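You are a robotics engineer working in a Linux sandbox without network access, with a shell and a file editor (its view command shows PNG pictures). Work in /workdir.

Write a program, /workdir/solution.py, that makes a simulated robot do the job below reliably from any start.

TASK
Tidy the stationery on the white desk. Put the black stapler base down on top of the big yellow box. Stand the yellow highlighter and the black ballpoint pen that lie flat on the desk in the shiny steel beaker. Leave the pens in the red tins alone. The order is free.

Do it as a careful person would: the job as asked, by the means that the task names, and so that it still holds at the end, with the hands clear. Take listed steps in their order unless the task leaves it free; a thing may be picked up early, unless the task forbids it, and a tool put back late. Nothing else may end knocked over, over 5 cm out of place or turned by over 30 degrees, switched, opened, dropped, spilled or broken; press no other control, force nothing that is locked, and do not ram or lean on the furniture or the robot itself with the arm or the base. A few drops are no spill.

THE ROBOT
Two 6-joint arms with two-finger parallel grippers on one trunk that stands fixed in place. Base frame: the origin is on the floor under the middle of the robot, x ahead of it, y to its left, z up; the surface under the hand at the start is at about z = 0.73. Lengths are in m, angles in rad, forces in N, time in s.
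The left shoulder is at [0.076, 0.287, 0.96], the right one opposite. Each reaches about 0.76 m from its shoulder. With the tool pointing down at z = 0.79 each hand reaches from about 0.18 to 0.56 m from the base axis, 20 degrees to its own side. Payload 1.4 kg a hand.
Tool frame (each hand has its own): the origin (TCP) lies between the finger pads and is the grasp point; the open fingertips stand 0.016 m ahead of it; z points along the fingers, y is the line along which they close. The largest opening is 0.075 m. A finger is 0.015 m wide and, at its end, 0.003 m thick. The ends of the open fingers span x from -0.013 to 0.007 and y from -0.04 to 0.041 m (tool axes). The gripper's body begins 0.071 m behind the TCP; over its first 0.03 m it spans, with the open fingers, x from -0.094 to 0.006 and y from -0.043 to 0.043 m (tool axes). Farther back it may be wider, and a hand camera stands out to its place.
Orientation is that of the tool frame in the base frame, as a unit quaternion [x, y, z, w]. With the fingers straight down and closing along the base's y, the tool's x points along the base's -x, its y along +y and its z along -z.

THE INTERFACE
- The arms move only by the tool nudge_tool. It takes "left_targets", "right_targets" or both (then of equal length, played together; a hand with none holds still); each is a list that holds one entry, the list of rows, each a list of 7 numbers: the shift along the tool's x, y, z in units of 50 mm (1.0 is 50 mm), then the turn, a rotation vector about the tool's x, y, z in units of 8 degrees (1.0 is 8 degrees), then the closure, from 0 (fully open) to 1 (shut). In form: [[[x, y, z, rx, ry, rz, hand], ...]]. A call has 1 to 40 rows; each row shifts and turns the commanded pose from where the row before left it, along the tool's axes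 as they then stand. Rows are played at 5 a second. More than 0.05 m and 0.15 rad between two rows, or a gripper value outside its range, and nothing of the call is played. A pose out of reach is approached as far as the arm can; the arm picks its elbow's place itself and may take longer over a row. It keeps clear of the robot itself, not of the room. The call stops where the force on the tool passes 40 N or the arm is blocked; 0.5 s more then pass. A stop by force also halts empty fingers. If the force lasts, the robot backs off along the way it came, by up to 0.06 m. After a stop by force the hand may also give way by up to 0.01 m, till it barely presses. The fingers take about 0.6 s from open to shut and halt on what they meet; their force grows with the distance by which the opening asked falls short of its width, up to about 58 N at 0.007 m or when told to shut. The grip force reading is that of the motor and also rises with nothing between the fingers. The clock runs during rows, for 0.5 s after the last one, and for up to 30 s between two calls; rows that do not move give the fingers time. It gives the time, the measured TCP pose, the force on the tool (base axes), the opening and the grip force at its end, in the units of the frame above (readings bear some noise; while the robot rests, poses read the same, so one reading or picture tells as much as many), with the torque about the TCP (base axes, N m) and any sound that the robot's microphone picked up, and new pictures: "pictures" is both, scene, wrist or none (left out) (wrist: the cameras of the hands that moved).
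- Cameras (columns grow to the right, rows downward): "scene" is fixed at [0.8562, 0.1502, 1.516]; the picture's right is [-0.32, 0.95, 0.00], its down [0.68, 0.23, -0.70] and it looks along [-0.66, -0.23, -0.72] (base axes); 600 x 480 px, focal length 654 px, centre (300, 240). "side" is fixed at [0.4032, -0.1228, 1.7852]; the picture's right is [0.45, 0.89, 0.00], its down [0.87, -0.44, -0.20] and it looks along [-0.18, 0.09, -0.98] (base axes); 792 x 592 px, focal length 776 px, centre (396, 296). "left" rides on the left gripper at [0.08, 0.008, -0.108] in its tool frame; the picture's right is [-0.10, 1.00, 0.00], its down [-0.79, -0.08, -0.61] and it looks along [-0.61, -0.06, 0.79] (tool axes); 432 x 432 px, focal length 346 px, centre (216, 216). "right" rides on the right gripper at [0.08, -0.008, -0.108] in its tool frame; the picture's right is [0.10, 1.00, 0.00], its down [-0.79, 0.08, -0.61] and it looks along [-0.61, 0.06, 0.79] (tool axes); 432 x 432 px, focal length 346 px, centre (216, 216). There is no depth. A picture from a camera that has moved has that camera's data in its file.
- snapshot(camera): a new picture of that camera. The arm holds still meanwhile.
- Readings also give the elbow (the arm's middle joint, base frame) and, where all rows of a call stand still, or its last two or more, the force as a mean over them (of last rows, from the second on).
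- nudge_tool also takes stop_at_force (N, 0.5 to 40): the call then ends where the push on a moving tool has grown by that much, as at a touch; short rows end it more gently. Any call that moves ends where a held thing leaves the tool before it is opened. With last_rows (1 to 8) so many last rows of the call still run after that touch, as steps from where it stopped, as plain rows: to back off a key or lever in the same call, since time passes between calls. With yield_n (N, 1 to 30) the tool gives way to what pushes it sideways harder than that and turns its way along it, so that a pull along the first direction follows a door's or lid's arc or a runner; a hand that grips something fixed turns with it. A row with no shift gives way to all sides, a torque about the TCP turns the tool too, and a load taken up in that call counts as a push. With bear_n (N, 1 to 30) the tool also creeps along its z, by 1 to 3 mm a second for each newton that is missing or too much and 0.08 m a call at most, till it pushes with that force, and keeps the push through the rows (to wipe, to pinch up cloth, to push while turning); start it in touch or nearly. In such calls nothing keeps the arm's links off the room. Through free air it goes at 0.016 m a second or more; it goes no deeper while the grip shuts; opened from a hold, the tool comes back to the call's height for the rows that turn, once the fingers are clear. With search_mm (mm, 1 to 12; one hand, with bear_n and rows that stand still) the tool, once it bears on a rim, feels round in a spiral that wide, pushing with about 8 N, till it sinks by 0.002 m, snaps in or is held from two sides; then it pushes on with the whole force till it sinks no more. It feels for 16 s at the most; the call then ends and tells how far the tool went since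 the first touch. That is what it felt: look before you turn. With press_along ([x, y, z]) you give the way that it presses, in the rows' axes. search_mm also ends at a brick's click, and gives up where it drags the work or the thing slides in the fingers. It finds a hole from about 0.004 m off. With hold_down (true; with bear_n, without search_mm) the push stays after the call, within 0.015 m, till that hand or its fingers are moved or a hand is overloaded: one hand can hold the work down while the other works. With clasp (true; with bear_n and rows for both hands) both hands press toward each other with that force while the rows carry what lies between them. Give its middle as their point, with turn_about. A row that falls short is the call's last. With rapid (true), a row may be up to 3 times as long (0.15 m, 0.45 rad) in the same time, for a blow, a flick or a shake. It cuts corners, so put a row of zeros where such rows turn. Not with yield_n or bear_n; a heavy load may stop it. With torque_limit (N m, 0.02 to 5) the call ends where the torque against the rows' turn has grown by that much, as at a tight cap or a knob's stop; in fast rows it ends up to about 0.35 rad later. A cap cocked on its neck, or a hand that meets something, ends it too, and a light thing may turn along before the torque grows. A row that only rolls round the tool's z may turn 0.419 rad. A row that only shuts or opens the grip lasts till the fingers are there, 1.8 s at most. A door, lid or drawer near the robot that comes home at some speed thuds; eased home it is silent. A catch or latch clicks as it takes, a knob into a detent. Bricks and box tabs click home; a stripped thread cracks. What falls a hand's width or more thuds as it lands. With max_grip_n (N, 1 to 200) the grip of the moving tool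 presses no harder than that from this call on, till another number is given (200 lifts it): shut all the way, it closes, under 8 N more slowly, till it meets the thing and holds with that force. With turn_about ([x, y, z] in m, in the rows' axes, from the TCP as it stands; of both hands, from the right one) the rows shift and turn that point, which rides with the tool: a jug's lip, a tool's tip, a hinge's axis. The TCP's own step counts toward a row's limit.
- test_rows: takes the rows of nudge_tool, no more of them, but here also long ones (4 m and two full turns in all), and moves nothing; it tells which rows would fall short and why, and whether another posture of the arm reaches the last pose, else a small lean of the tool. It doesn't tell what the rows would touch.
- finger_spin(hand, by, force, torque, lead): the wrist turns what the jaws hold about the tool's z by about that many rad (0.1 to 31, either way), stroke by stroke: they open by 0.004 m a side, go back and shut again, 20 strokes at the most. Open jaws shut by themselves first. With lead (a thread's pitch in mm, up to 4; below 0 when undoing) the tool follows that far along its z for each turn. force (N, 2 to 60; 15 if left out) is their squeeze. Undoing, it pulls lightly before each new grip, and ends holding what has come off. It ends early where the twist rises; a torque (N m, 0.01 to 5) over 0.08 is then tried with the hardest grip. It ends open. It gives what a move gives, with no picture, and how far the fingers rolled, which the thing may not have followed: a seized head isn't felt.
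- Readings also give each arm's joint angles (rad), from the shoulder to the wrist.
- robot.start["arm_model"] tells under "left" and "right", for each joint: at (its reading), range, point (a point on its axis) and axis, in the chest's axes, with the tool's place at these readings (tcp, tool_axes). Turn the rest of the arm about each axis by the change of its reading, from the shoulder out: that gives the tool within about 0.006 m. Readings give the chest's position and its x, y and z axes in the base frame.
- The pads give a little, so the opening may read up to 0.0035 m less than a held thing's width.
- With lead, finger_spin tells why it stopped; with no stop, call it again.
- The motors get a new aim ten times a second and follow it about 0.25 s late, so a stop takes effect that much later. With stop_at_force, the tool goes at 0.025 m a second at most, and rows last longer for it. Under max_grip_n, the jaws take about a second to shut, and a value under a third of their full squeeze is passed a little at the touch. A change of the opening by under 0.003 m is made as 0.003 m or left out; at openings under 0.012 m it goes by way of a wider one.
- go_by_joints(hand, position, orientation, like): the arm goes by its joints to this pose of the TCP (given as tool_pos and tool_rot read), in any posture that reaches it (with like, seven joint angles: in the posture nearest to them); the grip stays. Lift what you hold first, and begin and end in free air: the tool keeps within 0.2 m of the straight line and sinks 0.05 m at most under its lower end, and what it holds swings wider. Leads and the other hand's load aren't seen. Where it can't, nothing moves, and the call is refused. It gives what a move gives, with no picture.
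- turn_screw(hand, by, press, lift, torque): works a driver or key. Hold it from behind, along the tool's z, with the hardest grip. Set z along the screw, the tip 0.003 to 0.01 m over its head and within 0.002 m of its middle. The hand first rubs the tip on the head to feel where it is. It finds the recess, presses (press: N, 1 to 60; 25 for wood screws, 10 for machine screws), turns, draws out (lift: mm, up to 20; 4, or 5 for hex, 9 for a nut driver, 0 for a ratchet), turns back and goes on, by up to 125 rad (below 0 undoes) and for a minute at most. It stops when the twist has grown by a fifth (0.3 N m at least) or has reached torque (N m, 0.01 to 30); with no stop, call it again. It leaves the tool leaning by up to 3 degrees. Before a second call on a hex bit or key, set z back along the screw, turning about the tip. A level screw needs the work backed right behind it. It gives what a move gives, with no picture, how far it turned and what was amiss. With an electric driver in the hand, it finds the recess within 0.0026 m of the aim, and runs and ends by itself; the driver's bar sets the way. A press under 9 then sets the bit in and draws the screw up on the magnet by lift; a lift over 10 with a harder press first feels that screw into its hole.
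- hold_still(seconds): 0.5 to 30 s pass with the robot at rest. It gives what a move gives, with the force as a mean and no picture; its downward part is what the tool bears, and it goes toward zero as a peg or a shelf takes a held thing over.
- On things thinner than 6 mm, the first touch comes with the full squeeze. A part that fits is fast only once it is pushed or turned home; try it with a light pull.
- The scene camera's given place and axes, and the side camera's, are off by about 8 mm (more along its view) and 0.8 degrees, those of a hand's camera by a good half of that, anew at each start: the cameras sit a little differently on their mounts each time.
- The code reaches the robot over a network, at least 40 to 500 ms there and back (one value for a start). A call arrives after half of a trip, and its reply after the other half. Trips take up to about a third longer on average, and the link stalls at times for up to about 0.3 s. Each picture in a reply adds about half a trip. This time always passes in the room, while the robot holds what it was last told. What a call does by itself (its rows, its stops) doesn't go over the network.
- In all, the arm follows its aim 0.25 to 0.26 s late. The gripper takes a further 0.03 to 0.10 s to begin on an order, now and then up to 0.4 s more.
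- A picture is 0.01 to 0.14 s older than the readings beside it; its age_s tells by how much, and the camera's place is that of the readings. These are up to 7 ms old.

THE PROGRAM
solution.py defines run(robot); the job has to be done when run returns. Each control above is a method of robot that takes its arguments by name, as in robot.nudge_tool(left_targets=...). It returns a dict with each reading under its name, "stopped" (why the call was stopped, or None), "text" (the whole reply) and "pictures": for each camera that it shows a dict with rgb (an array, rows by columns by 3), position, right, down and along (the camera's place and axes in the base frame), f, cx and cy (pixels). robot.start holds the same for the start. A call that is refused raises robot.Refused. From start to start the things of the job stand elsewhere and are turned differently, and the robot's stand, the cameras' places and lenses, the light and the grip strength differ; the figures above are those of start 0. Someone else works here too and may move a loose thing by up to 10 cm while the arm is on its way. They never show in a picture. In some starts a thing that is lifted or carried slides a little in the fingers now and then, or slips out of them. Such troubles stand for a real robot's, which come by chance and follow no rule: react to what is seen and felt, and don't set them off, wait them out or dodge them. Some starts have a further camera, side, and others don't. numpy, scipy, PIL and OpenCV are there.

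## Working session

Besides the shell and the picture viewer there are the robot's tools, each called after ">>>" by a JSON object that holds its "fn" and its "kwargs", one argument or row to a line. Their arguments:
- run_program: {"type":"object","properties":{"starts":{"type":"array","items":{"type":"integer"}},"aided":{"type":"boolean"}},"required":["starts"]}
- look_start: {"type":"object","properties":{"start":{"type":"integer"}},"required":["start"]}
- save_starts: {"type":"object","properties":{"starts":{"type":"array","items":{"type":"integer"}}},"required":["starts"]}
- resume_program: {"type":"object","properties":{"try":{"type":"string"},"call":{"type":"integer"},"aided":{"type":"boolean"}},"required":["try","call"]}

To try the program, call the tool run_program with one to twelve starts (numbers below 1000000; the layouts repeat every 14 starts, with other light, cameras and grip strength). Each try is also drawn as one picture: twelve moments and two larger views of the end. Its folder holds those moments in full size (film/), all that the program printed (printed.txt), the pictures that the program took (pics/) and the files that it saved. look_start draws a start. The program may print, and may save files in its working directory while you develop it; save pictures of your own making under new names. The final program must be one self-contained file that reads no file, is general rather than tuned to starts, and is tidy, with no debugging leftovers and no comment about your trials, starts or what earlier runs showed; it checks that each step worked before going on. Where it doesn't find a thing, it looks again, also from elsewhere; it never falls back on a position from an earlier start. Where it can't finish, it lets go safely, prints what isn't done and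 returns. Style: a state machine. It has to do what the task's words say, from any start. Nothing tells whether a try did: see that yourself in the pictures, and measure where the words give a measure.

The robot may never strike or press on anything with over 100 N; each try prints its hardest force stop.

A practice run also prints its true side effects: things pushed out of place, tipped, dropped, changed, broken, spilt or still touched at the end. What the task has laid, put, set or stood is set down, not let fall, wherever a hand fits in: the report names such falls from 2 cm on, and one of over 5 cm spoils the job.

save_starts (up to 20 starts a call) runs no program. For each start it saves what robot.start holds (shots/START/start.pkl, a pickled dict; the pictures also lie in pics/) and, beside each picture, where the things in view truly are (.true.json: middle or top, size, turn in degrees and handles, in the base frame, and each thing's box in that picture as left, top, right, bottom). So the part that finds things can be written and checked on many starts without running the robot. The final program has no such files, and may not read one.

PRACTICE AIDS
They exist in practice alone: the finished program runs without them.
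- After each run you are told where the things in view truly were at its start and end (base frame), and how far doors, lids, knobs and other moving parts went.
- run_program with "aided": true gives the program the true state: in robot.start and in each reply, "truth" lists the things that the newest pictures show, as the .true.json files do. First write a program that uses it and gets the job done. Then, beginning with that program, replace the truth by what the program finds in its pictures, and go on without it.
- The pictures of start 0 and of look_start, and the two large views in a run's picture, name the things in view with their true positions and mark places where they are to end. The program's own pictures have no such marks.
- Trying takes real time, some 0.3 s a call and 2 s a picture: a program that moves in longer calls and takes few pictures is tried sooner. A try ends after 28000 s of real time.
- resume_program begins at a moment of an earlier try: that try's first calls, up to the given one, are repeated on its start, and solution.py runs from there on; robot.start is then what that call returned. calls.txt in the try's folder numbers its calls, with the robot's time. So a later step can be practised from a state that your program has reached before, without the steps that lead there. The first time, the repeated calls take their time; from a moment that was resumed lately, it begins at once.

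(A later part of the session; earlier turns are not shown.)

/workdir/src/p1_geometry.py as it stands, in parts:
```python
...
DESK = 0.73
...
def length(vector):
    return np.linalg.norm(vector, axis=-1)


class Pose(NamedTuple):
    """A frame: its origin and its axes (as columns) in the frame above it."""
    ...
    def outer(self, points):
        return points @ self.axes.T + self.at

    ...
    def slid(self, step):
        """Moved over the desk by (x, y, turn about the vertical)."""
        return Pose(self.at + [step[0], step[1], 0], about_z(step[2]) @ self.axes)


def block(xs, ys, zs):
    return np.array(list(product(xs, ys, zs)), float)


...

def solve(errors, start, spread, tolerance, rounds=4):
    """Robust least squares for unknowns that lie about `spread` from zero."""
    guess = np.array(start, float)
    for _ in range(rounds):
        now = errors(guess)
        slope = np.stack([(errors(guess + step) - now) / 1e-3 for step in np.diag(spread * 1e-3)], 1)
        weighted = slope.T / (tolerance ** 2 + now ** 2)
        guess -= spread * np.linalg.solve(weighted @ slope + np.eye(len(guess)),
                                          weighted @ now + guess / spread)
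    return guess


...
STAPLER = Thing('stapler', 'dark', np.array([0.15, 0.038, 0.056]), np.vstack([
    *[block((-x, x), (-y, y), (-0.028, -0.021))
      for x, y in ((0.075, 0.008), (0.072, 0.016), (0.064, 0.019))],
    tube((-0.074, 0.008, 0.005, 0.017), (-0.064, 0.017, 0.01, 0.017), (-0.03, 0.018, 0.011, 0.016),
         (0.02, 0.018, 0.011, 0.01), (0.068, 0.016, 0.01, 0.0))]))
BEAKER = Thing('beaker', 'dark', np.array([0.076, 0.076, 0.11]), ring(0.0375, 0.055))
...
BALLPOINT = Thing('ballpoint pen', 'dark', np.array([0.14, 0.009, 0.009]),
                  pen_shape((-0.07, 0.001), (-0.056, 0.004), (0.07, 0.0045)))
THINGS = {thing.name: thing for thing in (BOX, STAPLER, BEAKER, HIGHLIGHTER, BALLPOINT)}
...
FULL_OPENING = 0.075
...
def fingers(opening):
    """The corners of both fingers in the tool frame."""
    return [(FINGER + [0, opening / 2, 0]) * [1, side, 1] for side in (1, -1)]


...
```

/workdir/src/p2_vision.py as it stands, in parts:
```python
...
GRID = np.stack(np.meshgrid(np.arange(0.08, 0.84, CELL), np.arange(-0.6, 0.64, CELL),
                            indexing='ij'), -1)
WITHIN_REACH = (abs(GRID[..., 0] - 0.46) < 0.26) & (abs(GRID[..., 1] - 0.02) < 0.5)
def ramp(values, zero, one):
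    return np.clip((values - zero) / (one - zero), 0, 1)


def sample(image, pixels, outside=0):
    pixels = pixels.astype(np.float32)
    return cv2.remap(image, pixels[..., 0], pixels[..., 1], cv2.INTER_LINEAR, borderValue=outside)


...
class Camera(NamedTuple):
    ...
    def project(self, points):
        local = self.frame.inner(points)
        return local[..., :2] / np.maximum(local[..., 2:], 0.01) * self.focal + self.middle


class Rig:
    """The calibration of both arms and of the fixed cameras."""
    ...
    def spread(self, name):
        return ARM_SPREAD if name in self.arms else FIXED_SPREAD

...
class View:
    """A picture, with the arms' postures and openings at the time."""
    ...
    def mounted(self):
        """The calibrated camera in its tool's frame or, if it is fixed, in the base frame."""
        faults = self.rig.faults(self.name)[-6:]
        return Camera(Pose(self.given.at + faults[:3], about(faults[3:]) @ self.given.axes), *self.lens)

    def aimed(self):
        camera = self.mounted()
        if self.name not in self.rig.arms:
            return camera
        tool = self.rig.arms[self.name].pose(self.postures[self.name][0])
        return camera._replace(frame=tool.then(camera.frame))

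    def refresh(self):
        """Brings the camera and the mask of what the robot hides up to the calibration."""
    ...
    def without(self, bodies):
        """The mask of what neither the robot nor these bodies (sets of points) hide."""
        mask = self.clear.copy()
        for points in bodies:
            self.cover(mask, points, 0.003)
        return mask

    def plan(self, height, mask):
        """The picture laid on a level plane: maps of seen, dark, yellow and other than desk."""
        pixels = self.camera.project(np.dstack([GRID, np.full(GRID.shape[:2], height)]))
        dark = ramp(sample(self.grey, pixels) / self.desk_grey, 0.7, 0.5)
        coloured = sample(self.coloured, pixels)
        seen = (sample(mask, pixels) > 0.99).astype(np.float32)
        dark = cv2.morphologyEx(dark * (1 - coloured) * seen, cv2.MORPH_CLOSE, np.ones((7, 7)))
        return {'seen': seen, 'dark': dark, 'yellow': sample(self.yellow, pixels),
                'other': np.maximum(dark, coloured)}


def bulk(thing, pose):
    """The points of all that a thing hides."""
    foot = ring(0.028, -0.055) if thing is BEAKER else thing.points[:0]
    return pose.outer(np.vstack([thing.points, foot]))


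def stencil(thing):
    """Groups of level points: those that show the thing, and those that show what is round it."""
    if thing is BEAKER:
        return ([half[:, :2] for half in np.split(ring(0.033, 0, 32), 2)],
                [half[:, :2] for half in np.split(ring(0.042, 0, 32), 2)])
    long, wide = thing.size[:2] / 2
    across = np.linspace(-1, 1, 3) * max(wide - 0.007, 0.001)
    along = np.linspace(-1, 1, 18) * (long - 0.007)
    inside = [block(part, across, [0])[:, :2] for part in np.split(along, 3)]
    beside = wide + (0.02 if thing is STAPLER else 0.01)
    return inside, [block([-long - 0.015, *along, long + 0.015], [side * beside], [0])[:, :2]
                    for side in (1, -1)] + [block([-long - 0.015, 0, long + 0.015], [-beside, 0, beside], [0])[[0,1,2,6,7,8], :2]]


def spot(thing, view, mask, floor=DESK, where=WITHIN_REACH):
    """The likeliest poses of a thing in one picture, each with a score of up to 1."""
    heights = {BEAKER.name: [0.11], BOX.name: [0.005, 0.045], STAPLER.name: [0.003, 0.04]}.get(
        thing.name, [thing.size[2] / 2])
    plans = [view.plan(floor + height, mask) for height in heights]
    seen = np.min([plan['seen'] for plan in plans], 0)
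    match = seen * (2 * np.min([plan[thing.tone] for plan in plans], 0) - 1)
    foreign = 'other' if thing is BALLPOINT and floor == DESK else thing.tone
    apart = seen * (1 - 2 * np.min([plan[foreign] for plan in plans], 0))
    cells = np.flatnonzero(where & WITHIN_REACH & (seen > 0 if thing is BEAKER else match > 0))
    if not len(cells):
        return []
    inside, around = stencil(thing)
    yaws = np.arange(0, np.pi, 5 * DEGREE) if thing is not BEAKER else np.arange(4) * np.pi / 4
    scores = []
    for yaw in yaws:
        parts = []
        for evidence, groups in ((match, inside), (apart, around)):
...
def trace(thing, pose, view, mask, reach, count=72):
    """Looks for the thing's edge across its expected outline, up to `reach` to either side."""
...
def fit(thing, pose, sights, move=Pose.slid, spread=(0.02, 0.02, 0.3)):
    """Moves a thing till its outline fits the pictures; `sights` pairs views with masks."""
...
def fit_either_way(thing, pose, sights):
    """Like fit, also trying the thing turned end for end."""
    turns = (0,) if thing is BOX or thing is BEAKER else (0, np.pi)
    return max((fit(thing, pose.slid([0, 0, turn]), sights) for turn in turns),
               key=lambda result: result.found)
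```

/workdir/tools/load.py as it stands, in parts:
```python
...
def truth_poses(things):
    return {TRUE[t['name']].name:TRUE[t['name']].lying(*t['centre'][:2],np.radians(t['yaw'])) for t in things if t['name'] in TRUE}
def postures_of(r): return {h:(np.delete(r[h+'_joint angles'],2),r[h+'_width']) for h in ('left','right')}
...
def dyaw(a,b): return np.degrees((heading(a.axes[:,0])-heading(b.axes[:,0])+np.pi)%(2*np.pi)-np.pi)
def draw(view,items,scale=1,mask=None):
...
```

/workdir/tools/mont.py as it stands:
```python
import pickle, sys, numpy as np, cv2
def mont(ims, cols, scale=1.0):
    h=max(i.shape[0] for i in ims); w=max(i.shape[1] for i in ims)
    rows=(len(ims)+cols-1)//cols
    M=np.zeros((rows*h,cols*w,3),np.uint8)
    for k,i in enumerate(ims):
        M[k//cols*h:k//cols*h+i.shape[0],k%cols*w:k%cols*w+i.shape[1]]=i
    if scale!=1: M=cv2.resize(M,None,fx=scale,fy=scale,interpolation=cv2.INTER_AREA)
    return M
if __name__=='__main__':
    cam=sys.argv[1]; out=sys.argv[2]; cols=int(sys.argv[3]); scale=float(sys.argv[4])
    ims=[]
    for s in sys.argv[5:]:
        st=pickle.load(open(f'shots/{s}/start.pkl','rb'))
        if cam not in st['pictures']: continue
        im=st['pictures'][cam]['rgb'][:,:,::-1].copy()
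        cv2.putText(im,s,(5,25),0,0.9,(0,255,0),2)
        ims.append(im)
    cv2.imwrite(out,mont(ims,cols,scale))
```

>>> {"fn": "run_program", "kwargs": {
  "starts": [0,1,2,3,4,5,6],
  "aided": true
}}

```text
start 0: the program ran to its end; ended at 44 s after 22 calls; force stops 0; side effects: none; picture: runs/006_start0/film.png
truly, at the start (base frame, m): stapler middle [0.267, 0.055, 0.746], turned 68.0 degrees; photo paper box middle [0.361, 0.226, 0.755], turned -1.0 degrees; highlighter middle [0.36, -0.322, 0.739], turned -72.0 degrees; steel beaker middle [0.433, -0.055, 0.785], turned -66.0 degrees; ballpoint pen middle [0.434, 0.087, 0.735], turned 71.0 degrees; stapler arm middle [0.268, 0.056, 0.771], turned to -0.0 degrees (shut 0.0, open 9.0); keyboard ctrl key middle [0.534, 0.128, 0.743], slid to -0.0 (shut 0.0, open 0.003); keyboard fn key middle [0.535, 0.099, 0.743], slid to -0.0 (shut 0.0, open 0.003); keyboard alt key middle [0.536, 0.07, 0.743], slid to -0.0 (shut 0.0, open 0.003); keyboard right key middle [0.542, -0.126, 0.743], slid to -0.0 (shut 0.0, open 0.003); keyboard left key middle [0.541, -0.088, 0.743], slid to -0.0 (shut 0.0, open 0.003); keyboard shift key middle [0.555, 0.119, 0.743], slid to -0.0 (shut 0.0, open 0.003); keyboard y key middle [0.556, 0.085, 0.743], slid to -0.0 (shut 0.0, open 0.003); keyboard space key middle [0.538, -0.006, 0.743], slid to -0.0 (shut 0.0, open 0.003); keyboard x key middle [0.557, 0.066, 0.743], slid to -0.0 (shut 0.0, open 0.003); keyboard down key middle [0.563, -0.126, 0.743], slid to -0.0 (shut 0.0, open 0.003)
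truly, at the end (base frame, m): stapler middle [0.267, 0.055, 0.746], turned 68.0 degrees; photo paper box middle [0.361, 0.226, 0.755], turned -1.0 degrees; highlighter middle [0.36, -0.322, 0.739], turned -72.0 degrees; steel beaker middle [0.433, -0.055, 0.785], turned -66.0 degrees; ballpoint pen middle [0.434, 0.087, 0.735], turned 71.0 degrees; document folder middle [0.4, -0.548, 0.747], turned -88.0 degrees; document folder middle [0.4, -0.548, 0.74], turned -90.0 degrees; document folder middle [0.4, -0.548, 0.733], turned -91.0 degrees; computer mouse middle [0.54, -0.29, 0.749], turned -10.0 degrees; sticky note pad middle [0.5, -0.55, 0.755], turned -65.0 degrees; stapler arm middle [0.268, 0.056, 0.771], turned to -0.0 degrees (shut 0.0, open 9.0); lid middle [0.68, -0.385, 0.833], turned -90.0 degrees; keyboard right key middle [0.542, -0.126, 0.743], slid to -0.0 (shut 0.0, open 0.003); keyboard ctrl key middle [0.534, 0.128, 0.743], slid to -0.0 (shut 0.0, open 0.003); headset middle [0.599, 0.548, 0.759], turned -82.0 degrees; keyboard down key middle [0.563, -0.126, 0.743], slid to -0.0 (shut 0.0, open 0.003)
truly, parts that move: stapler arm turns from 0 (shut) to 9 (open) degrees: -0 at the start, -0 to -0 on the way, -0 at the end; keyboard ctrl key slides from 0 (shut) to 3 (open) mm: -0 at the start, -0 to -0 on the way, -0 at the end; keyboard fn key slides from 0 (shut) to 3 (open) mm: -0 at the start, -0 to -0 on the way, -0 at the end; keyboard alt key slides from 0 (shut) to 3 (open) mm: -0 at the start, -0 to -0 on the way, -0 at the end; keyboard right key slides from 0 (shut) to 3 (open) mm: -0 at the start, -0 to -0 on the way, -0 at the end; keyboard left key slides from 0 (shut) to 3 (open) mm: -0 at the start, -0 to -0 on the way,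 -0 at the end; keyboard shift key slides from 0 (shut) to 3 (open) mm: -0 at the start, -0 to -0 on the way, -0 at the end; keyboard y key slides from 0 (shut) to 3 (open) mm: -0 at the start, -0 to -0 on the way, -0 at the end

start 1: the program ran to its end; ended at 44 s after 22 calls; force stops 0; side effects: none; picture: runs/006_start1/film.png
truly, at the start (base frame, m): stapler middle [0.329, 0.046, 0.746], turned -53.0 degrees; photo paper box middle [0.378, 0.226, 0.755], turned -121.0 degrees; highlighter middle [0.396, -0.266, 0.739], turned -36.0 degrees; steel beaker middle [0.488, -0.092, 0.785], turned -35.0 degrees; ballpoint pen middle [0.575, 0.305, 0.735], turned 3.0 degrees; stapler arm middle [0.33, 0.045, 0.771], turned to -0.0 degrees (shut 0.0, open 9.0); keyboard ctrl key middle [0.583, 0.128, 0.743], slid to -0.0 (shut 0.0, open 0.003); keyboard fn key middle [0.584, 0.099, 0.743], slid to -0.0 (shut 0.0, open 0.003); keyboard alt key middle [0.586, 0.07, 0.743], slid to -0.0 (shut 0.0, open 0.003); keyboard shift key middle [0.605, 0.119, 0.743], slid to -0.0 (shut 0.0, open 0.003); keyboard y key middle [0.606, 0.086, 0.743], slid to -0.0 (shut 0.0, open 0.003); keyboard x key middle [0.607, 0.066, 0.743], slid to -0.0 (shut 0.0, open 0.003); keyboard c key middle [0.607, 0.047, 0.743], slid to -0.0 (shut 0.0, open 0.003); keyboard space key middle [0.588, -0.006, 0.743], slid to -0.0 (shut 0.0, open 0.003); keyboard caps key middle [0.626, 0.125, 0.743], slid to -0.0 (shut 0.0, open 0.003); keyboard v key middle [0.608, 0.028, 0.743], slid to -0.0 (shut 0.0, open 0.003)
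truly, at the end (base frame, m): stapler middle [0.329, 0.046, 0.746], turned -53.0 degrees; photo paper box middle [0.378, 0.226, 0.755], turned -121.0 degrees; highlighter middle [0.396, -0.266, 0.739], turned -36.0 degrees; steel beaker middle [0.488, -0.092, 0.785], turned -35.0 degrees; ballpoint pen middle [0.575, 0.305, 0.735], turned 3.0 degrees; document folder middle [0.45, -0.548, 0.747], turned -88.0 degrees; document folder middle [0.45, -0.548, 0.74], turned -89.0 degrees; document folder middle [0.45, -0.548, 0.733], turned -91.0 degrees; computer mouse middle [0.59, -0.29, 0.749], turned -10.0 degrees; stapler arm middle [0.33, 0.045, 0.771], turned to -0.0 degrees (shut 0.0, open 9.0); sticky note pad middle [0.55, -0.55, 0.755], turned -65.0 degrees; keyboard ctrl key middle [0.583, 0.128, 0.743], slid to -0.0 (shut 0.0, open 0.003); headset middle [0.649, 0.548, 0.759], turned -82.0 degrees; keyboard right key middle [0.592, -0.126, 0.743], slid to -0.0 (shut 0.0, open 0.003)
truly, parts that move: stapler arm turns from 0 (shut) to 9 (open) degrees: -0 at the start, -0 to -0 on the way, -0 at the end; keyboard ctrl key slides from 0 (shut) to 3 (open) mm: -0 at the start, -0 to -0 on the way, -0 at the end; keyboard fn key slides from 0 (shut) to 3 (open) mm: -0 at the start, -0 to -0 on the way, -0 at the end; keyboard alt key slides from 0 (shut) to 3 (open) mm: -0 at the start, -0 to -0 on the way, -0 at the end; keyboard shift key slides from 0 (shut) to 3 (open) mm: -0 at the start, -0 to -0 on the way, -0 at the end; keyboard y key slides from 0 (shut) to 3 (open) mm: -0 at the start, -0 to -0 on the way, -0 at the end; keyboard x key slides from 0 (shut) to 3 (open) mm: -0 at the start, -0 to -0 on the way, -0 at the end; keyboard c key slides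 from 0 (shut) to 3 (open) mm: -0 at the start, -0 to -0 on the way, -0 at the end

start 2: the program ran to its end; ended at 45 s after 22 calls; force stops 0; side effects: none; picture: runs/006_start2/film.png
truly, at the start (base frame, m): stapler middle [0.522, 0.042, 0.746], turned -86.0 degrees; photo paper box middle [0.46, 0.27, 0.755], turned -32.0 degrees; highlighter middle [0.382, -0.228, 0.739], turned -58.0 degrees; steel beaker middle [0.508, -0.117, 0.785], turned 60.0 degrees; ballpoint pen middle [0.582, 0.141, 0.735], turned -95.0 degrees; stapler arm middle [0.522, 0.04, 0.771], turned to -0.0 degrees (shut 0.0, open 9.0)
truly, at the end (base frame, m): stapler middle [0.522, 0.042, 0.746], turned -86.0 degrees; photo paper box middle [0.46, 0.27, 0.755], turned -32.0 degrees; highlighter middle [0.382, -0.228, 0.739], turned -58.0 degrees; steel beaker middle [0.508, -0.117, 0.785], turned 60.0 degrees; ballpoint pen middle [0.582, 0.141, 0.735], turned -95.0 degrees; document folder middle [0.5, -0.548, 0.747], turned -88.0 degrees; document folder middle [0.5, -0.548, 0.74], turned -90.0 degrees; document folder middle [0.5, -0.548, 0.733], turned -91.0 degrees; computer mouse middle [0.64, -0.29, 0.749], turned -10.0 degrees; sticky note pad middle [0.6, -0.55, 0.755], turned -65.0 degrees; stapler arm middle [0.522, 0.04, 0.771], turned to -0.0 degrees (shut 0.0, open 9.0)
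truly, parts that move: stapler arm turns from 0 (shut) to 9 (open) degrees: -0 at the start, -0 to -0 on the way, -0 at the end; keyboard ctrl key slides from 0 (shut) to 3 (open) mm: -0 at the start, -0 to -0 on the way, -0 at the end; keyboard fn key slides from 0 (shut) to 3 (open) mm: -0 at the start, -0 to -0 on the way, -0 at the end; keyboard shift key slides from 0 (shut) to 3 (open) mm: -0 at the start, -0 to -0 on the way, -0 at the end; keyboard caps key slides from 0 (shut) to 3 (open) mm: -0 at the start, -0 to -0 on the way, -0 at the end; keyboard alt key slides from 0 (shut) to 3 (open) mm: -0 at the start, -0 to -0 on the way, -0 at the end; keyboard y key slides from 0 (shut) to 3 (open) mm: -0 at the start, -0 to -0 on the way, -0 at the end; keyboard tab key slides from 0 (shut) to 3 (open) mm: -0 at the start, -0 to -0 on the way, -0 at the end

start 3: the program ran to its end; ended at 52 s after 22 calls; force stops 0; side effects: none; picture: runs/006_start3/film.png
truly, at the start (base frame, m): stapler middle [0.381, 0.132, 0.746], turned 106.0 degrees; photo paper box middle [0.38, 0.31, 0.755], turned 158.0 degrees; highlighter middle [0.428, -0.22, 0.739], turned 44.0 degrees; steel beaker middle [0.496, -0.048, 0.785], turned -92.0 degrees; ballpoint pen middle [0.607, 0.25, 0.735], turned 115.0 degrees; computer mouse middle [0.59, -0.29, 0.749], turned -10.0 degrees; stapler arm middle [0.381, 0.133, 0.771], turned to -0.0 degrees (shut 0.0, open 9.0); document folder middle [0.45, -0.548, 0.747], turned -88.0 degrees; document folder middle [0.45, -0.548, 0.74], turned -89.0 degrees; document folder middle [0.45, -0.548, 0.733], turned -91.0 degrees; keyboard right key middle [0.592, -0.126, 0.743], slid to -0.0 (shut 0.0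, open 0.003); keyboard down key middle [0.613, -0.125, 0.743], slid to -0.0 (shut 0.0, open 0.003); keyboard left key middle [0.591, -0.088, 0.743], slid to -0.0 (shut 0.0, open 0.003); sticky note pad middle [0.55, -0.55, 0.755], turned -65.0 degrees; keyboard up key middle [0.612, -0.087, 0.743], slid to -0.0 (shut 0.0, open 0.003); enter key middle [0.645, -0.124, 0.743], slid to -0.0 (shut 0.0, open 0.003)
truly, at the end (base frame, m): stapler middle [0.381, 0.132, 0.746], turned 106.0 degrees; photo paper box middle [0.38, 0.31, 0.755], turned 158.0 degrees; highlighter middle [0.428, -0.22, 0.739], turned 44.0 degrees; steel beaker middle [0.496, -0.048, 0.785], turned -92.0 degrees; ballpoint pen middle [0.607, 0.25, 0.735], turned 115.0 degrees; stapler arm middle [0.381, 0.133, 0.771], turned to -0.0 degrees (shut 0.0, open 9.0); document folder middle [0.45, -0.548, 0.747], turned -88.0 degrees; document folder middle [0.45, -0.548, 0.74], turned -89.0 degrees; document folder middle [0.45, -0.548, 0.733], turned -91.0 degrees; computer mouse middle [0.59, -0.29, 0.749], turned -10.0 degrees; sticky note pad middle [0.55, -0.55, 0.755], turned -65.0 degrees; keyboard ctrl key middle [0.583, 0.128, 0.743], slid to -0.0 (shut 0.0, open 0.003); keyboard right key middle [0.592, -0.126, 0.743], slid to -0.0 (shut 0.0, open 0.003); headset middle [0.649, 0.548, 0.759], turned -82.0 degrees
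truly, parts that move: stapler arm turns from 0 (shut) to 9 (open) degrees: -0 at the start, -0 to -0 on the way, -0 at the end; keyboard right key slides from 0 (shut) to 3 (open) mm: -0 at the start, -0 to -0 on the way, -0 at the end; keyboard down key slides from 0 (shut) to 3 (open) mm: -0 at the start, -0 to -0 on the way, -0 at the end; keyboard left key slides from 0 (shut) to 3 (open) mm: -0 at the start, -0 to -0 on the way, -0 at the end; keyboard up key slides from 0 (shut) to 3 (open) mm: -0 at the start, -0 to -0 on the way, -0 at the end; enter key slides from 0 (shut) to 3 (open) mm: -0 at the start, -0 to -0 on the way, -0 at the end; keyboard ctrl key slides from 0 (shut) to 3 (open) mm: -0 at the start, -0 to -0 on the way, -0 at the end; keyboard fn key slides from 0 (shut) to 3 (open) mm: -0 at the start, -0 to -0 on the way, -0 at the end

start 4: the program ran to its end; ended at 53 s after 22 calls; force stops 0; side effects: none; picture: runs/006_start4/film.png
truly, at the start (base frame, m): stapler middle [0.321, 0.123, 0.746], turned 141.0 degrees; photo paper box middle [0.303, 0.31, 0.755], turned 107.0 degrees; highlighter middle [0.298, -0.256, 0.739], turned 166.0 degrees; steel beaker middle [0.414, -0.131, 0.785], turned -177.0 degrees; ballpoint pen middle [0.558, 0.281, 0.735], turned -19.0 degrees; computer mouse middle [0.54, -0.24, 0.749], turned -10.0 degrees; document folder middle [0.4, -0.498, 0.747], turned -88.0 degrees; document folder middle [0.4, -0.498, 0.74], turned -89.0 degrees; document folder middle [0.4, -0.498, 0.733], turned -91.0 degrees; sticky note pad middle [0.5, -0.5, 0.755], turned -65.0 degrees; stapler arm middle [0.32, 0.124, 0.771], turned to -0.0 degrees (shut 0.0, open 9.0); lid middle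 [0.68, -0.335, 0.833], turned -90.0 degrees; keyboard right key middle [0.542, -0.076, 0.743], slid to -0.0 (shut 0.0, open 0.003); glue bottle middle [0.68, -0.335, 0.784], turned -90.0 degrees; keyboard down key middle [0.563, -0.075, 0.743], slid to -0.0 (shut 0.0, open 0.003); pencil middle [0.699, -0.378, 0.819], turned 94.0 degrees
truly, at the end (base frame, m): stapler middle [0.321, 0.123, 0.746], turned 141.0 degrees; photo paper box middle [0.303, 0.31, 0.755], turned 107.0 degrees; highlighter middle [0.298, -0.256, 0.739], turned 166.0 degrees; steel beaker middle [0.414, -0.131, 0.785], turned -177.0 degrees; ballpoint pen middle [0.558, 0.281, 0.735], turned -19.0 degrees; document folder middle [0.4, -0.498, 0.747], turned -88.0 degrees; document folder middle [0.4, -0.498, 0.74], turned -89.0 degrees; document folder middle [0.4, -0.498, 0.733], turned -91.0 degrees; stapler arm middle [0.32, 0.124, 0.771], turned to -0.0 degrees (shut 0.0, open 9.0); sticky note pad middle [0.5, -0.5, 0.755], turned -65.0 degrees; computer mouse middle [0.54, -0.24, 0.749], turned -10.0 degrees; keyboard ctrl key middle [0.533, 0.178, 0.743], slid to -0.0 (shut 0.0, open 0.003); keyboard fn key middle [0.534, 0.149, 0.743], slid to -0.0 (shut 0.0, open 0.003); keyboard shift key middle [0.555, 0.169, 0.743], slid to -0.0 (shut 0.0, open 0.003); lid middle [0.68, -0.335, 0.833], turned -90.0 degrees; keyboard caps key middle [0.576, 0.175, 0.743], slid to -0.0 (shut 0.0, open 0.003)
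truly, parts that move: stapler arm turns from 0 (shut) to 9 (open) degrees: -0 at the start, -0 to -0 on the way, -0 at the end; keyboard right key slides from 0 (shut) to 3 (open) mm: -0 at the start, -0 to -0 on the way, -0 at the end; keyboard down key slides from 0 (shut) to 3 (open) mm: -0 at the start, -0 to -0 on the way, -0 at the end; keyboard ctrl key slides from 0 (shut) to 3 (open) mm: -0 at the start, -0 to -0 on the way, -0 at the end; keyboard fn key slides from 0 (shut) to 3 (open) mm: -0 at the start, -0 to -0 on the way, -0 at the end; keyboard alt key slides from 0 (shut) to 3 (open) mm: -0 at the start, -0 to -0 on the way, -0 at the end; keyboard shift key slides from 0 (shut) to 3 (open) mm: -0 at the start, -0 to -0 on the way, -0 at the end; keyboard caps key slides from 0 (shut) to 3 (open) mm: -0 at the start, -0 to -0 on the way, -0 at the end

start 5: the program ran to its end; ended at 44 s after 22 calls; force stops 0; side effects: none; picture: runs/006_start5/film.png
truly, at the start (base frame, m): stapler middle [0.313, 0.046, 0.746], turned 34.0 degrees; photo paper box middle [0.311, 0.275, 0.755], turned 173.0 degrees; highlighter middle [0.408, -0.151, 0.739], turned 60.0 degrees; steel beaker middle [0.452, -0.035, 0.785], turned 108.0 degrees; ballpoint pen middle [0.475, 0.228, 0.735], turned -107.0 degrees; computer mouse middle [0.54, -0.24, 0.749], turned -10.0 degrees; document folder middle [0.4, -0.498, 0.747], turned -88.0 degrees; document folder middle [0.4, -0.498, 0.74], turned -89.0 degrees; document folder middle [0.4, -0.498, 0.733], turned -91.0 degrees; sticky note pad middle [0.5, -0.5, 0.755], turned -65.0 degrees; lid middle [0.68, -0.335, 0.833], turned -90.0 degrees; stapler arm middle [0.314, 0.047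, 0.771], turned to -0.0 degrees (shut 0.0, open 9.0); keyboard right key middle [0.542, -0.076, 0.743], slid to -0.0 (shut 0.0, open 0.003); glue bottle middle [0.68, -0.335, 0.784], turned -90.0 degrees; keyboard down key middle [0.563, -0.075, 0.743], slid to -0.0 (shut 0.0, open 0.003); pencil middle [0.699, -0.378, 0.819], turned 94.0 degrees
truly, at the end (base frame, m): stapler middle [0.313, 0.046, 0.746], turned 34.0 degrees; photo paper box middle [0.311, 0.275, 0.755], turned 173.0 degrees; highlighter middle [0.408, -0.151, 0.739], turned 60.0 degrees; steel beaker middle [0.452, -0.035, 0.785], turned 108.0 degrees; ballpoint pen middle [0.475, 0.228, 0.735], turned -107.0 degrees; document folder middle [0.4, -0.498, 0.747], turned -88.0 degrees; document folder middle [0.4, -0.498, 0.74], turned -89.0 degrees; document folder middle [0.4, -0.498, 0.733], turned -91.0 degrees; sticky note pad middle [0.5, -0.5, 0.755], turned -65.0 degrees; computer mouse middle [0.54, -0.24, 0.749], turned -10.0 degrees; stapler arm middle [0.314, 0.047, 0.771], turned to -0.0 degrees (shut 0.0, open 9.0); keyboard ctrl key middle [0.533, 0.178, 0.743], slid to -0.0 (shut 0.0, open 0.003); keyboard fn key middle [0.534, 0.149, 0.743], slid to -0.0 (shut 0.0, open 0.003); keyboard shift key middle [0.555, 0.169, 0.743], slid to -0.0 (shut 0.0, open 0.003); keyboard caps key middle [0.576, 0.175, 0.743], slid to -0.0 (shut 0.0, open 0.003); lid middle [0.68, -0.335, 0.833], turned -90.0 degrees
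truly, parts that move: stapler arm turns from 0 (shut) to 9 (open) degrees: -0 at the start, -0 to -0 on the way, -0 at the end; keyboard right key slides from 0 (shut) to 3 (open) mm: -0 at the start, -0 to -0 on the way, -0 at the end; keyboard down key slides from 0 (shut) to 3 (open) mm: -0 at the start, -0 to -0 on the way, -0 at the end; keyboard ctrl key slides from 0 (shut) to 3 (open) mm: -0 at the start, -0 to -0 on the way, -0 at the end; keyboard fn key slides from 0 (shut) to 3 (open) mm: -0 at the start, -0 to -0 on the way, -0 at the end; keyboard alt key slides from 0 (shut) to 3 (open) mm: -0 at the start, -0 to -0 on the way, -0 at the end; keyboard shift key slides from 0 (shut) to 3 (open) mm: -0 at the start, -0 to -0 on the way, -0 at the end; keyboard y key slides from 0 (shut) to 3 (open) mm: -0 at the start, -0 to -0 on the way, -0 at the end

start 6: the program ran to its end; ended at 49 s after 22 calls; force stops 0; side effects: none; picture: runs/006_start6/film.png
truly, at the start (base frame, m): stapler middle [0.291, -0.051, 0.746], turned 77.0 degrees; photo paper box middle [0.321, 0.302, 0.755], turned 75.0 degrees; highlighter middle [0.318, -0.304, 0.739], turned -172.0 degrees; steel beaker middle [0.448, -0.052, 0.785], turned 31.0 degrees; ballpoint pen middle [0.571, 0.235, 0.735], turned 137.0 degrees; stapler arm middle [0.291, -0.05, 0.771], turned to -0.0 degrees (shut 0.0, open 9.0); keyboard ctrl key middle [0.534, 0.128, 0.743], slid to -0.0 (shut 0.0, open 0.003); keyboard fn key middle [0.535, 0.099, 0.743], slid to -0.0 (shut 0.0, open 0.003); keyboard alt key middle [0.536, 0.07, 0.743], slid to -0.0 (shut 0.0, open 0.003); keyboard left key middle [0.541, -0.088, 0.743], slid to -0.0 (shut 0.0, open 0.003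); keyboard right key middle [0.542, -0.126, 0.743], slid to -0.0 (shut 0.0, open 0.003); keyboard space key middle [0.538, -0.006, 0.743], slid to -0.0 (shut 0.0, open 0.003); keyboard shift key middle [0.555, 0.119, 0.743], slid to -0.0 (shut 0.0, open 0.003); keyboard y key middle [0.556, 0.085, 0.743], slid to -0.0 (shut 0.0, open 0.003); keyboard x key middle [0.557, 0.066, 0.743], slid to -0.0 (shut 0.0, open 0.003); keyboard c key middle [0.557, 0.047, 0.743], slid to -0.0 (shut 0.0, open 0.003)
truly, at the end (base frame, m): stapler middle [0.291, -0.051, 0.746], turned 77.0 degrees; photo paper box middle [0.321, 0.302, 0.755], turned 75.0 degrees; highlighter middle [0.318, -0.304, 0.739], turned -172.0 degrees; steel beaker middle [0.448, -0.052, 0.785], turned 31.0 degrees; ballpoint pen middle [0.571, 0.235, 0.735], turned 137.0 degrees; document folder middle [0.4, -0.548, 0.747], turned -88.0 degrees; document folder middle [0.4, -0.548, 0.74], turned -90.0 degrees; document folder middle [0.4, -0.548, 0.733], turned -91.0 degrees; computer mouse middle [0.54, -0.29, 0.749], turned -10.0 degrees; sticky note pad middle [0.5, -0.55, 0.755], turned -65.0 degrees; stapler arm middle [0.291, -0.05, 0.771], turned to -0.0 degrees (shut 0.0, open 9.0); keyboard ctrl key middle [0.534, 0.128, 0.743], slid to -0.0 (shut 0.0, open 0.003); lid middle [0.68, -0.385, 0.833], turned -90.0 degrees; headset middle [0.599, 0.548, 0.759], turned -82.0 degrees; keyboard right key middle [0.542, -0.126, 0.743], slid to -0.0 (shut 0.0, open 0.003); keyboard fn key middle [0.535, 0.099, 0.743], slid to -0.0 (shut 0.0, open 0.003)
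truly, parts that move: stapler arm turns from 0 (shut) to 9 (open) degrees: -0 at the start, -0 to -0 on the way, -0 at the end; keyboard ctrl key slides from 0 (shut) to 3 (open) mm: -0 at the start, -0 to -0 on the way, -0 at the end; keyboard fn key slides from 0 (shut) to 3 (open) mm: -0 at the start, -0 to -0 on the way, -0 at the end; keyboard alt key slides from 0 (shut) to 3 (open) mm: -0 at the start, -0 to -0 on the way, -0 at the end; keyboard left key slides from 0 (shut) to 3 (open) mm: -0 at the start, -0 to -0 on the way, -0 at the end; keyboard right key slides from 0 (shut) to 3 (open) mm: -0 at the start, -0 to -0 on the way, -0 at the end; keyboard space key slides from 0 (shut) to 3 (open) mm: -0 at the start, -0 to -0 on the way, -0 at the end; keyboard shift key slides from 0 (shut) to 3 (open) mm: -0 at the start, -0 to -0 on the way, -0 at the end
```

```bash
cd /workdir && cat tools/logm.py && python tools/logm.py runs/006_start3 left 4 0.9
```

```text
import pickle, sys, numpy as np, cv2
sys.path.insert(0,'tools')
from mont import mont
L=pickle.load(open(sys.argv[1]+'/log.pkl','rb'))
cams=sys.argv[2].split(','); ims=[]
for i,e in enumerate(L):
    for c in cams:
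        if c in e['r'].get('pictures',{}):
            im=e['r']['pictures'][c]['rgb'][:,:,::-1].copy()
            cv2.putText(im,f"{i} {e['tag']}",(5,20),0,0.6,(0,255,0),2); ims.append(im)
a,b=(int(sys.argv[5]),int(sys.argv[6])) if len(sys.argv)>5 else (0,99)
print(len(ims))
cv2.imwrite('view/a.png',mont(ims[a:b],int(sys.argv[3]),float(sys.argv[4])))
8
```

View /workdir/view/a.png

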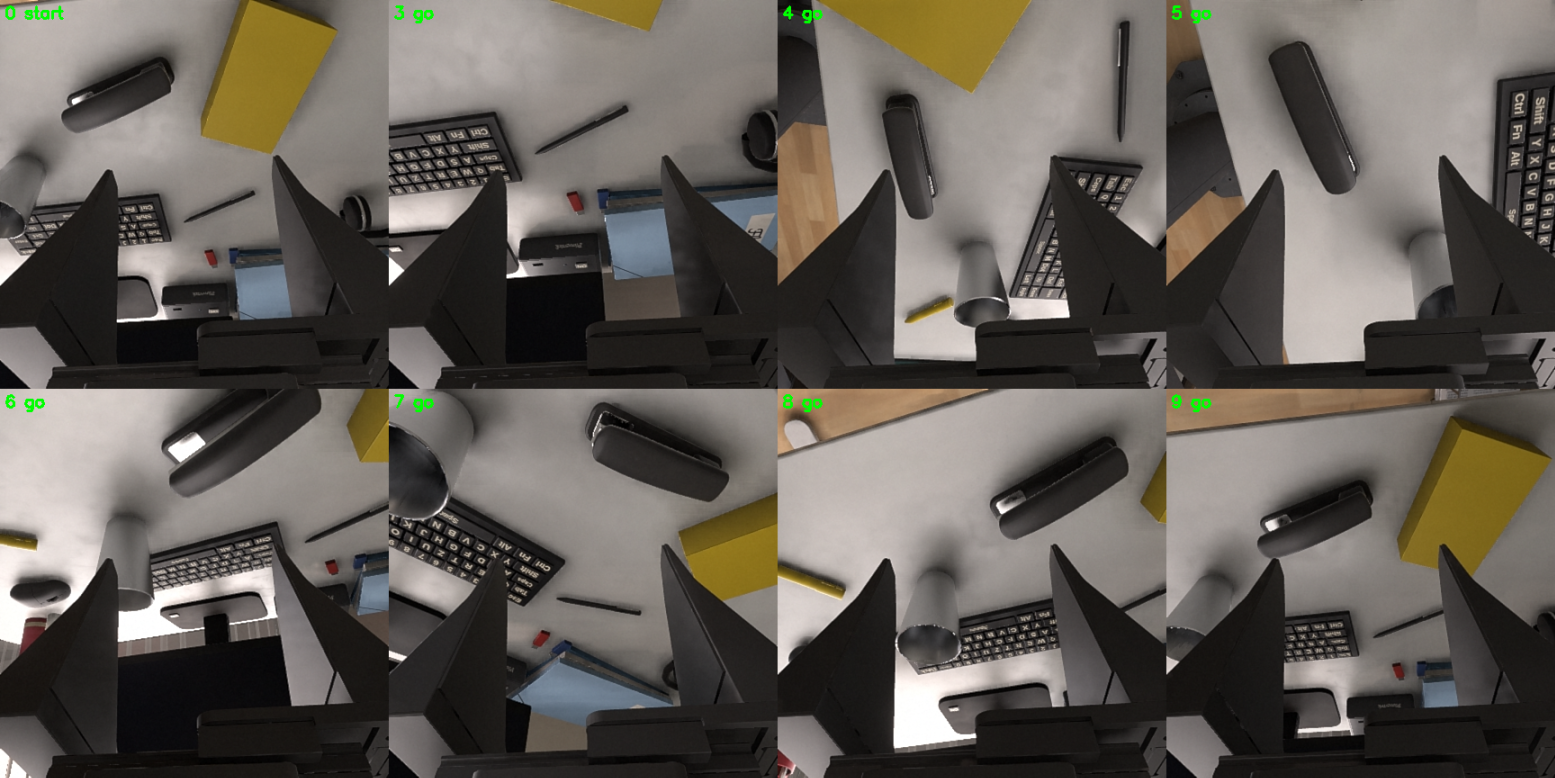

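```bash
cd /workdir && python - <<'EOF'
import re
p='src/p2_vision.py';s=open(p).read()
old=s[s.index("    def plan(self, height, mask):"):s.index("def bulk(thing, pose):")]
new='''    def plan(self, height, mask):
        """The picture laid on a level plane: maps of seen, dark, yellow and other than desk."""
        pixels = self.camera.project(np.dstack([GRID, np.full(GRID.shape[:2], height)]))
        seen = (sample(mask, pixels) > 0.99).astype(np.float32)
        coloured = sample(self.coloured, pixels)
        dark = ramp(sample(self.grey, pixels) / self.desk_grey, 0.7, 0.5) * (1 - coloured) * seen
        return {'seen': seen, 'dark': dark, 'yellow': sample(self.yellow, pixels),
                'other': np.maximum(dark, coloured)}


'''
s=s.replace(old,new)
old=s[s.index("    beside = wide + (0.02"):s.index("def spot(")]
new='''    beside, beyond = wide + (0.02 if thing is STAPLER else 0.01), long + 0.015
    around = [block(along, [beside], [0]), block(along, [-beside], [0]),
              block([-beyond, beyond], [-beside, 0, beside], [0])]
    return inside, [group[:, :2] for group in around]


'''
s=s.replace(old,new)
s=s.replace("""    seen = np.min([plan['seen'] for plan in plans], 0)
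    match = seen * (2 * np.min([plan[thing.tone] for plan in plans], 0) - 1)
    foreign = 'other' if thing is BALLPOINT and floor == DESK else thing.tone
    apart = seen * (1 - 2 * np.min([plan[foreign] for plan in plans], 0))
""","""    maps = {key: np.min([plan[key] for plan in plans], 0) for key in plans[0]}
    if thing is STAPLER:
        maps['dark'] = cv2.morphologyEx(maps['dark'], cv2.MORPH_CLOSE, np.ones((7, 7)))
    foreign = 'other' if thing is BALLPOINT and floor == DESK else thing.tone
    seen = maps['seen']
    match, apart = seen * (2 * maps[thing.tone] - 1), seen * (1 - 2 * maps[foreign])
""")
open(p,'w').write(s)
p='src/p1_geometry.py';s=open(p).read()
s=s.replace("def solve(errors, start, spread, tolerance, rounds=4):","def solve(errors, start, spread, tolerance, rounds=4, trust=1.0):")
s=s.replace("weighted = slope.T / (tolerance ** 2 + now ** 2)","weighted = slope.T * trust / (tolerance ** 2 + now ** 2)")
open(p,'w').write(s)
EOF
cat > src/p3_survey.py <<'EOF'


# ---------------------------------------------------------------------------- calibrating

FINGERTIPS = np.array([[0.007, side * 0.039, 0.016] for side in (1, -1)])


def see_fingertips(views):
    """The pixels at which these pictures of one hand's camera show its open fingertips."""
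    camera = Camera(views[0].given, *views[0].lens)
    mean = np.mean([np.minimum(view.grey / np.percentile(view.grey[:200], 75), 1) for view in views], 0)
    tips = []
    for finger, tip in zip(fingers(FULL_OPENING), camera.project(FINGERTIPS)):
        corner = np.round(tip).astype(int) - [20, 10]
        wedge = np.full((40, 40), 255, np.uint8)
        outline = np.round((camera.project(finger[:8]) - corner) * 16).astype(np.int32)
        cv2.fillConvexPoly(wedge, cv2.convexHull(outline), 0, cv2.LINE_AA, 4)
        near = cv2.getRectSubPix(mean.astype(np.float32), (140, 140), tuple(corner + 19.5))
        match = cv2.matchTemplate(near, wedge.astype(np.float32), cv2.TM_CCOEFF_NORMED)
        best = cv2.minMaxLoc(cv2.resize(match, None, fx=5, fy=5, interpolation=cv2.INTER_CUBIC))[3]
        tips.append(tip + (np.array(best) - 2) / 5 - 50)
    return np.array(tips)


def agreeing(thing, sights, floor=DESK, where=WITHIN_REACH):
    """Looks for a thing in each picture. Gives the finds that agree best: (worth, view, pose)."""
    finds = []
    for view, mask in sights:
        for score, pose in spot(thing, view, mask, floor, where):
            result = fit_either_way(thing, pose, [(view, mask)])
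            finds.append((score + result.quality, view, result.pose))
    finds.sort(key=lambda find: -find[0])
    groups = [[]]
    for _, _, middle in finds:
        group = {}
        for worth, view, pose in finds:
            parallel = thing is BEAKER or abs(pose.axes[:, 0] @ middle.axes[:, 0]) > 0.95
            if worth > 1 and parallel and length(pose.at - middle.at) < 0.07:
                group.setdefault(view, (worth, view, pose))
        groups.append(list(group.values()))
    return max(groups, key=lambda group: sum((worth - 1) ** 2 for worth, _, _ in group[:4]))


def adjust(rig, poses, outlines, tips, tolerance):
    """Calibrates the rig and moves the things till all outlines and fingertips fit."""
    parts = [*rig.arms, *rig.fixed]
    spreads = [rig.spread(part) for part in parts] + [np.array([0.05, 0.05, 0.3])] * len(poses)
    cuts = np.cumsum([len(spread) for spread in spreads])[:-1]
    views = list(dict.fromkeys(view for view, _, _ in outlines))

    def apply(guess):
        values = np.split(guess, cuts)
        for part, faults in zip(parts, values):
            rig.calibrate(part, faults)
        return {name: pose.slid(step) for (name, pose), step in zip(poses.items(), values[len(parts):])}

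    def errors(guess):
        moved = apply(guess)
        cameras = {view: view.aimed() for view in views}
        return np.concatenate(
            [line.errors(cameras[view], moved[name]) for view, name, line in outlines]
            + [np.tile((view.mounted().project(FINGERTIPS) - seen).ravel(), 20) for view, seen in tips])

    start = np.concatenate([rig.faults(part) for part in parts] + [np.zeros(3 * len(poses))])
    return apply(solve(errors, start, np.concatenate(spreads), tolerance, rounds=3, trust=0.05))


def sights_of(thing, views, poses):
    """The views, each with the mask of what neither the robot nor the other things hide."""
    others = [bulk(THINGS[name], pose) for name, pose in poses.items() if name != thing.name]
    return [(view, view.without(others)) for view in views]


def calibrate(rig, views):
    """Finds the things in the survey's pictures and calibrates the rig on them."""
    poses, outlines = {}, []
    for name, thing in THINGS.items():
        sights = dict(sights_of(thing, views, {}))
        group = agreeing(thing, list(sights.items()))
        if group:
            poses[name] = group[0][2]
        for _, view, pose in group:
            if pose.axes[:, 0] @ poses[name].axes[:, 0] < 0:
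                pose = fit(thing, pose.slid([0, 0, np.pi]), [(view, sights[view])]).pose
            if thing is BEAKER:
                pose = Pose(pose.at, poses[name].axes)
            outlines.append((view, name, trace(thing, pose, view, sights[view], 0.003)))
    tips = []
    for hand in rig.arms:
        own = [view for view in views if view.name == hand]
        tips.append((own[0], see_fingertips(own)))
    for tolerance in (30, 8, 2):
        poses = adjust(rig, poses, outlines, tips, tolerance)
    for reach in (0.006, 0.003):
        for view in views:
            view.refresh()
        outlines = []
        for name in poses:
            sights = sights_of(THINGS[name], views, poses)
            poses[name] = fit_either_way(THINGS[name], poses[name], sights).pose
            outlines += [(view, name, trace(THINGS[name], poses[name], view, mask, reach))
                         for view, mask in sights]
        poses = adjust(rig, poses, outlines, tips, 1)
    for view in views:
        view.refresh()
    return poses
EOF
cat >> tools/load.py <<'EOF'
def survey_log(run):
    L=pickle.load(open(f'/workdir/runs/{run}/log.pkl','rb'));rig=Rig(L[0]['r']);views=[];T={}
    for e in L[1:]:
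        for c,p in e['r'].get('pictures',{}).items(): views.append(View(rig,c,p,postures_of(e['r'])))
        T.update(truth_poses(e['r'].get('truth',[])))
    T.update(truth_poses(L[0]['r']['truth']))
    return L,rig,views,T
EOF
cat > tools/t_cal.py <<'EOF'
from load import *
for run in sys.argv[1:]:
    L,rig,views,T=survey_log(run);t0=time.time()
    P=calibrate(rig,views)
    print(run,round(time.time()-t0,1),{k[:4]:(*((P[k].at-T[k].at)[:2]*1000).round(1).tolist(),round(float(dyaw(P[k],T[k])),1)) if k in P else None for k in T})
    for h,a in rig.arms.items(): print('   ',h,np.degrees(a.faults[:6]).round(1),(a.faults[6:12]*1000).round(1),np.degrees(a.faults[12:]).round(2))
    pickle.dump(({h:rig.faults(h) for h in [*rig.arms,*rig.fixed]},{k:tuple(v) for k,v in P.items()}),open(f'/workdir/runs/{run}/cal.pkl','wb'))
EOF
cd tools && python t_cal.py 006_start0 006_start3
```

```text
006_start0 9.5 {'stap': (0.3, 6.0, -0.6), 'yell': (3.1, 5.6, -0.8), 'high': (-2.1, 3.3, -0.2), 'beak': (1.2, 2.7, 84.8), 'ball': (2.0, 3.8, -1.1)}
    left [ 0.5 -0.1  0.5 -2.3 -0.1 -0.2] [ 2.5  1.3 -0.5  1.1  1.4  2.1] [0.02 0.25 0.09]
    right [-0.1  0.2  0.6  1.8  0.2  2.1] [ 1.1  2.4  0.4 -0.2 -3.4  4.5] [ 0.03 -0.36  0.15]
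006_start3 10.1 {'stap': (-2.4, 4.5, 0.2), 'yell': (-2.6, 3.0, -0.1), 'high': (-0.2, 1.1, 0.5), 'beak': (-0.8, 1.9, -132.1), 'ball': (-1.5, 2.7, -0.0)}
    left [ 0.4 -0.3  0.2 -2.   1.4  0.6] [-1.4 -1.3  2.   5.5  1.   4.4] [-0.16 -0.68  0.04]
    right [-0.  -0.2  0.4  1.1 -1.1 -4.4] [ 1.4  1.9  1.7 -5.1 -0.6  4.8] [-0.11 -0.3   0.08]
```

```bash
cd /workdir/tools && python t_cal.py 006_start1 006_start2 006_start4 006_start5 006_start6 && cat > t_over.py <<'EOF'
from load import *
from mont import mont
def load_cal(run):
    L,rig,views,T=survey_log(run);F,P=pickle.load(open(f'/workdir/runs/{run}/cal.pkl','rb'))
    for k,f in F.items(): rig.calibrate(k,f)
    for v in views: v.refresh()
    return L,rig,views,T,{k:Pose(*v) for k,v in P.items()}
if __name__=='__main__':
    name=[n for n in THINGS if n.startswith(sys.argv[1])][0];th=THINGS[name];ims=[]
    for run in sys.argv[2:]:
        L,rig,views,T,P=load_cal(run)
        for v,m in sights_of(th,views,P):
            if v.name not in rig.arms: continue
            o=trace(th,P[name],v,m,0.003)
            if o.in_sight<0.9: continue
            k=3;im=draw(v,[(P[name].outer(th.points),(0,255,0))],k)
            u=v.camera.project(P[name].outer(th.points))*k;c=(u.min(0)+u.max(0))/2;w=int(np.ptp(u,axis=0).max()*1.2)
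            im=cv2.getRectSubPix(im,(w,w),tuple(c));im=cv2.resize(im,(300,300),interpolation=cv2.INTER_AREA);cv2.putText(im,f'{o.found:.2f}',(5,20),0,0.6,(0,0,255),2);ims.append(im)
    cv2.imwrite('../view/a.png',mont(ims[:20],5,1))
EOF
python t_over.py stap 006_start3 006_start1 006_start4
```

```text
006_start1 9.8 {'stap': (-4.4, 1.5, 0.2), 'yell': (-4.0, 2.9, -179.9), 'high': (-3.7, 0.3, 0.1), 'beak': (-3.4, 0.1, 148.5), 'ball': (-3.6, 2.6, 0.0)}
    left [ 0.1 -0.1 -0.2 -3.4  0.9  0.4] [-2.4 -2.2  3.9  3.4  3.3  3.5] [-0.14 -0.27 -0.09]
    right [ 0.  -0.3  0.1  0.1 -0.1 -0.3] [-1.8  0.4  1.8  7.7  3.4 -3.6] [ 0.13 -0.36  0.14]
006_start2 10.0 {'stap': (-1.0, 1.3, -0.1), 'yell': (-1.3, 2.5, 179.4), 'high': (-1.6, 1.8, 0.4), 'beak': (-2.5, 0.6, 55.8), 'ball': (-1.4, 2.6, -0.2)}
    left [ 0.   0.1  0.1 -0.4 -0.8  0.3] [-2.2  1.7  2.7 -1.5  1.4  3.4] [-0.19 -0.21 -0.09]
    right [0.3 0.  0.9 1.1 1.8 0.2] [-1.4  0.1 -1.1 -3.  -1.5  5.6] [-0.02 -0.15  0.06]
006_start4 9.3 {'stap': (0.3, 5.5, 0.1), 'yell': (1.4, 5.9, -0.5), 'high': (2.1, 1.7, 0.1), 'beak': (1.9, 2.7, -86.6), 'ball': (1.6, 5.3, -0.3)}
    left [-0.4 -0.3  0.  -3.5 -0.7  1.1] [ 0.4 -0.5  1.8  7.5 -1.8 -7.7] [-0.4  -0.2   0.03]
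    right [-0.3 -0.   0.  -0.3 -1.3 -1.2] [ 2.3  2.9  0.8 -0.7  2.2 15. ] [-0.01 -0.26 -0.08]
006_start5 9.5 {'stap': (-2.4, 3.0, 0.2), 'yell': (-2.2, 3.4, -0.2), 'high': (-2.9, 1.0, -0.2), 'beak': (-2.9, 1.7, 47.0), 'ball': (-2.1, 2.9, -0.6)}
    left [ 0.6  0.1  0.5  1.1  1.9 -3.5] [-0.1  2.7  1.1 -3.  -3.1  4.2] [ 0.18 -0.39  0.11]
    right [ 0.1 -0.1  0.5  1.1  0.8  2. ] [-2.3  2.1  0.5 -4.7  5.3  8.7] [ 0.06 -0.38 -0.05]
006_start6 9.7 {'stap': (0.1, -2.6, -0.2), 'yell': (-0.3, 0.1, -0.2), 'high': (1.5, -3.4, 0.5), 'beak': (0.5, -2.0, 49.6), 'ball': (1.4, -0.2, 0.5)}
    left [ 0.4  0.2  0.2  0.5  1.9 -1.5] [ 0.2  0.1  1.6  1.4 -3.9  2.6] [-0.18  0.07  0.06]
    right [ 0.1 -0.3 -0.2 -3.7  0.7  5.6] [ 1.9  2.2 -0.7 -1.5 -1.3  6.3] [ 0.04 -0.1   0.2 ]
```

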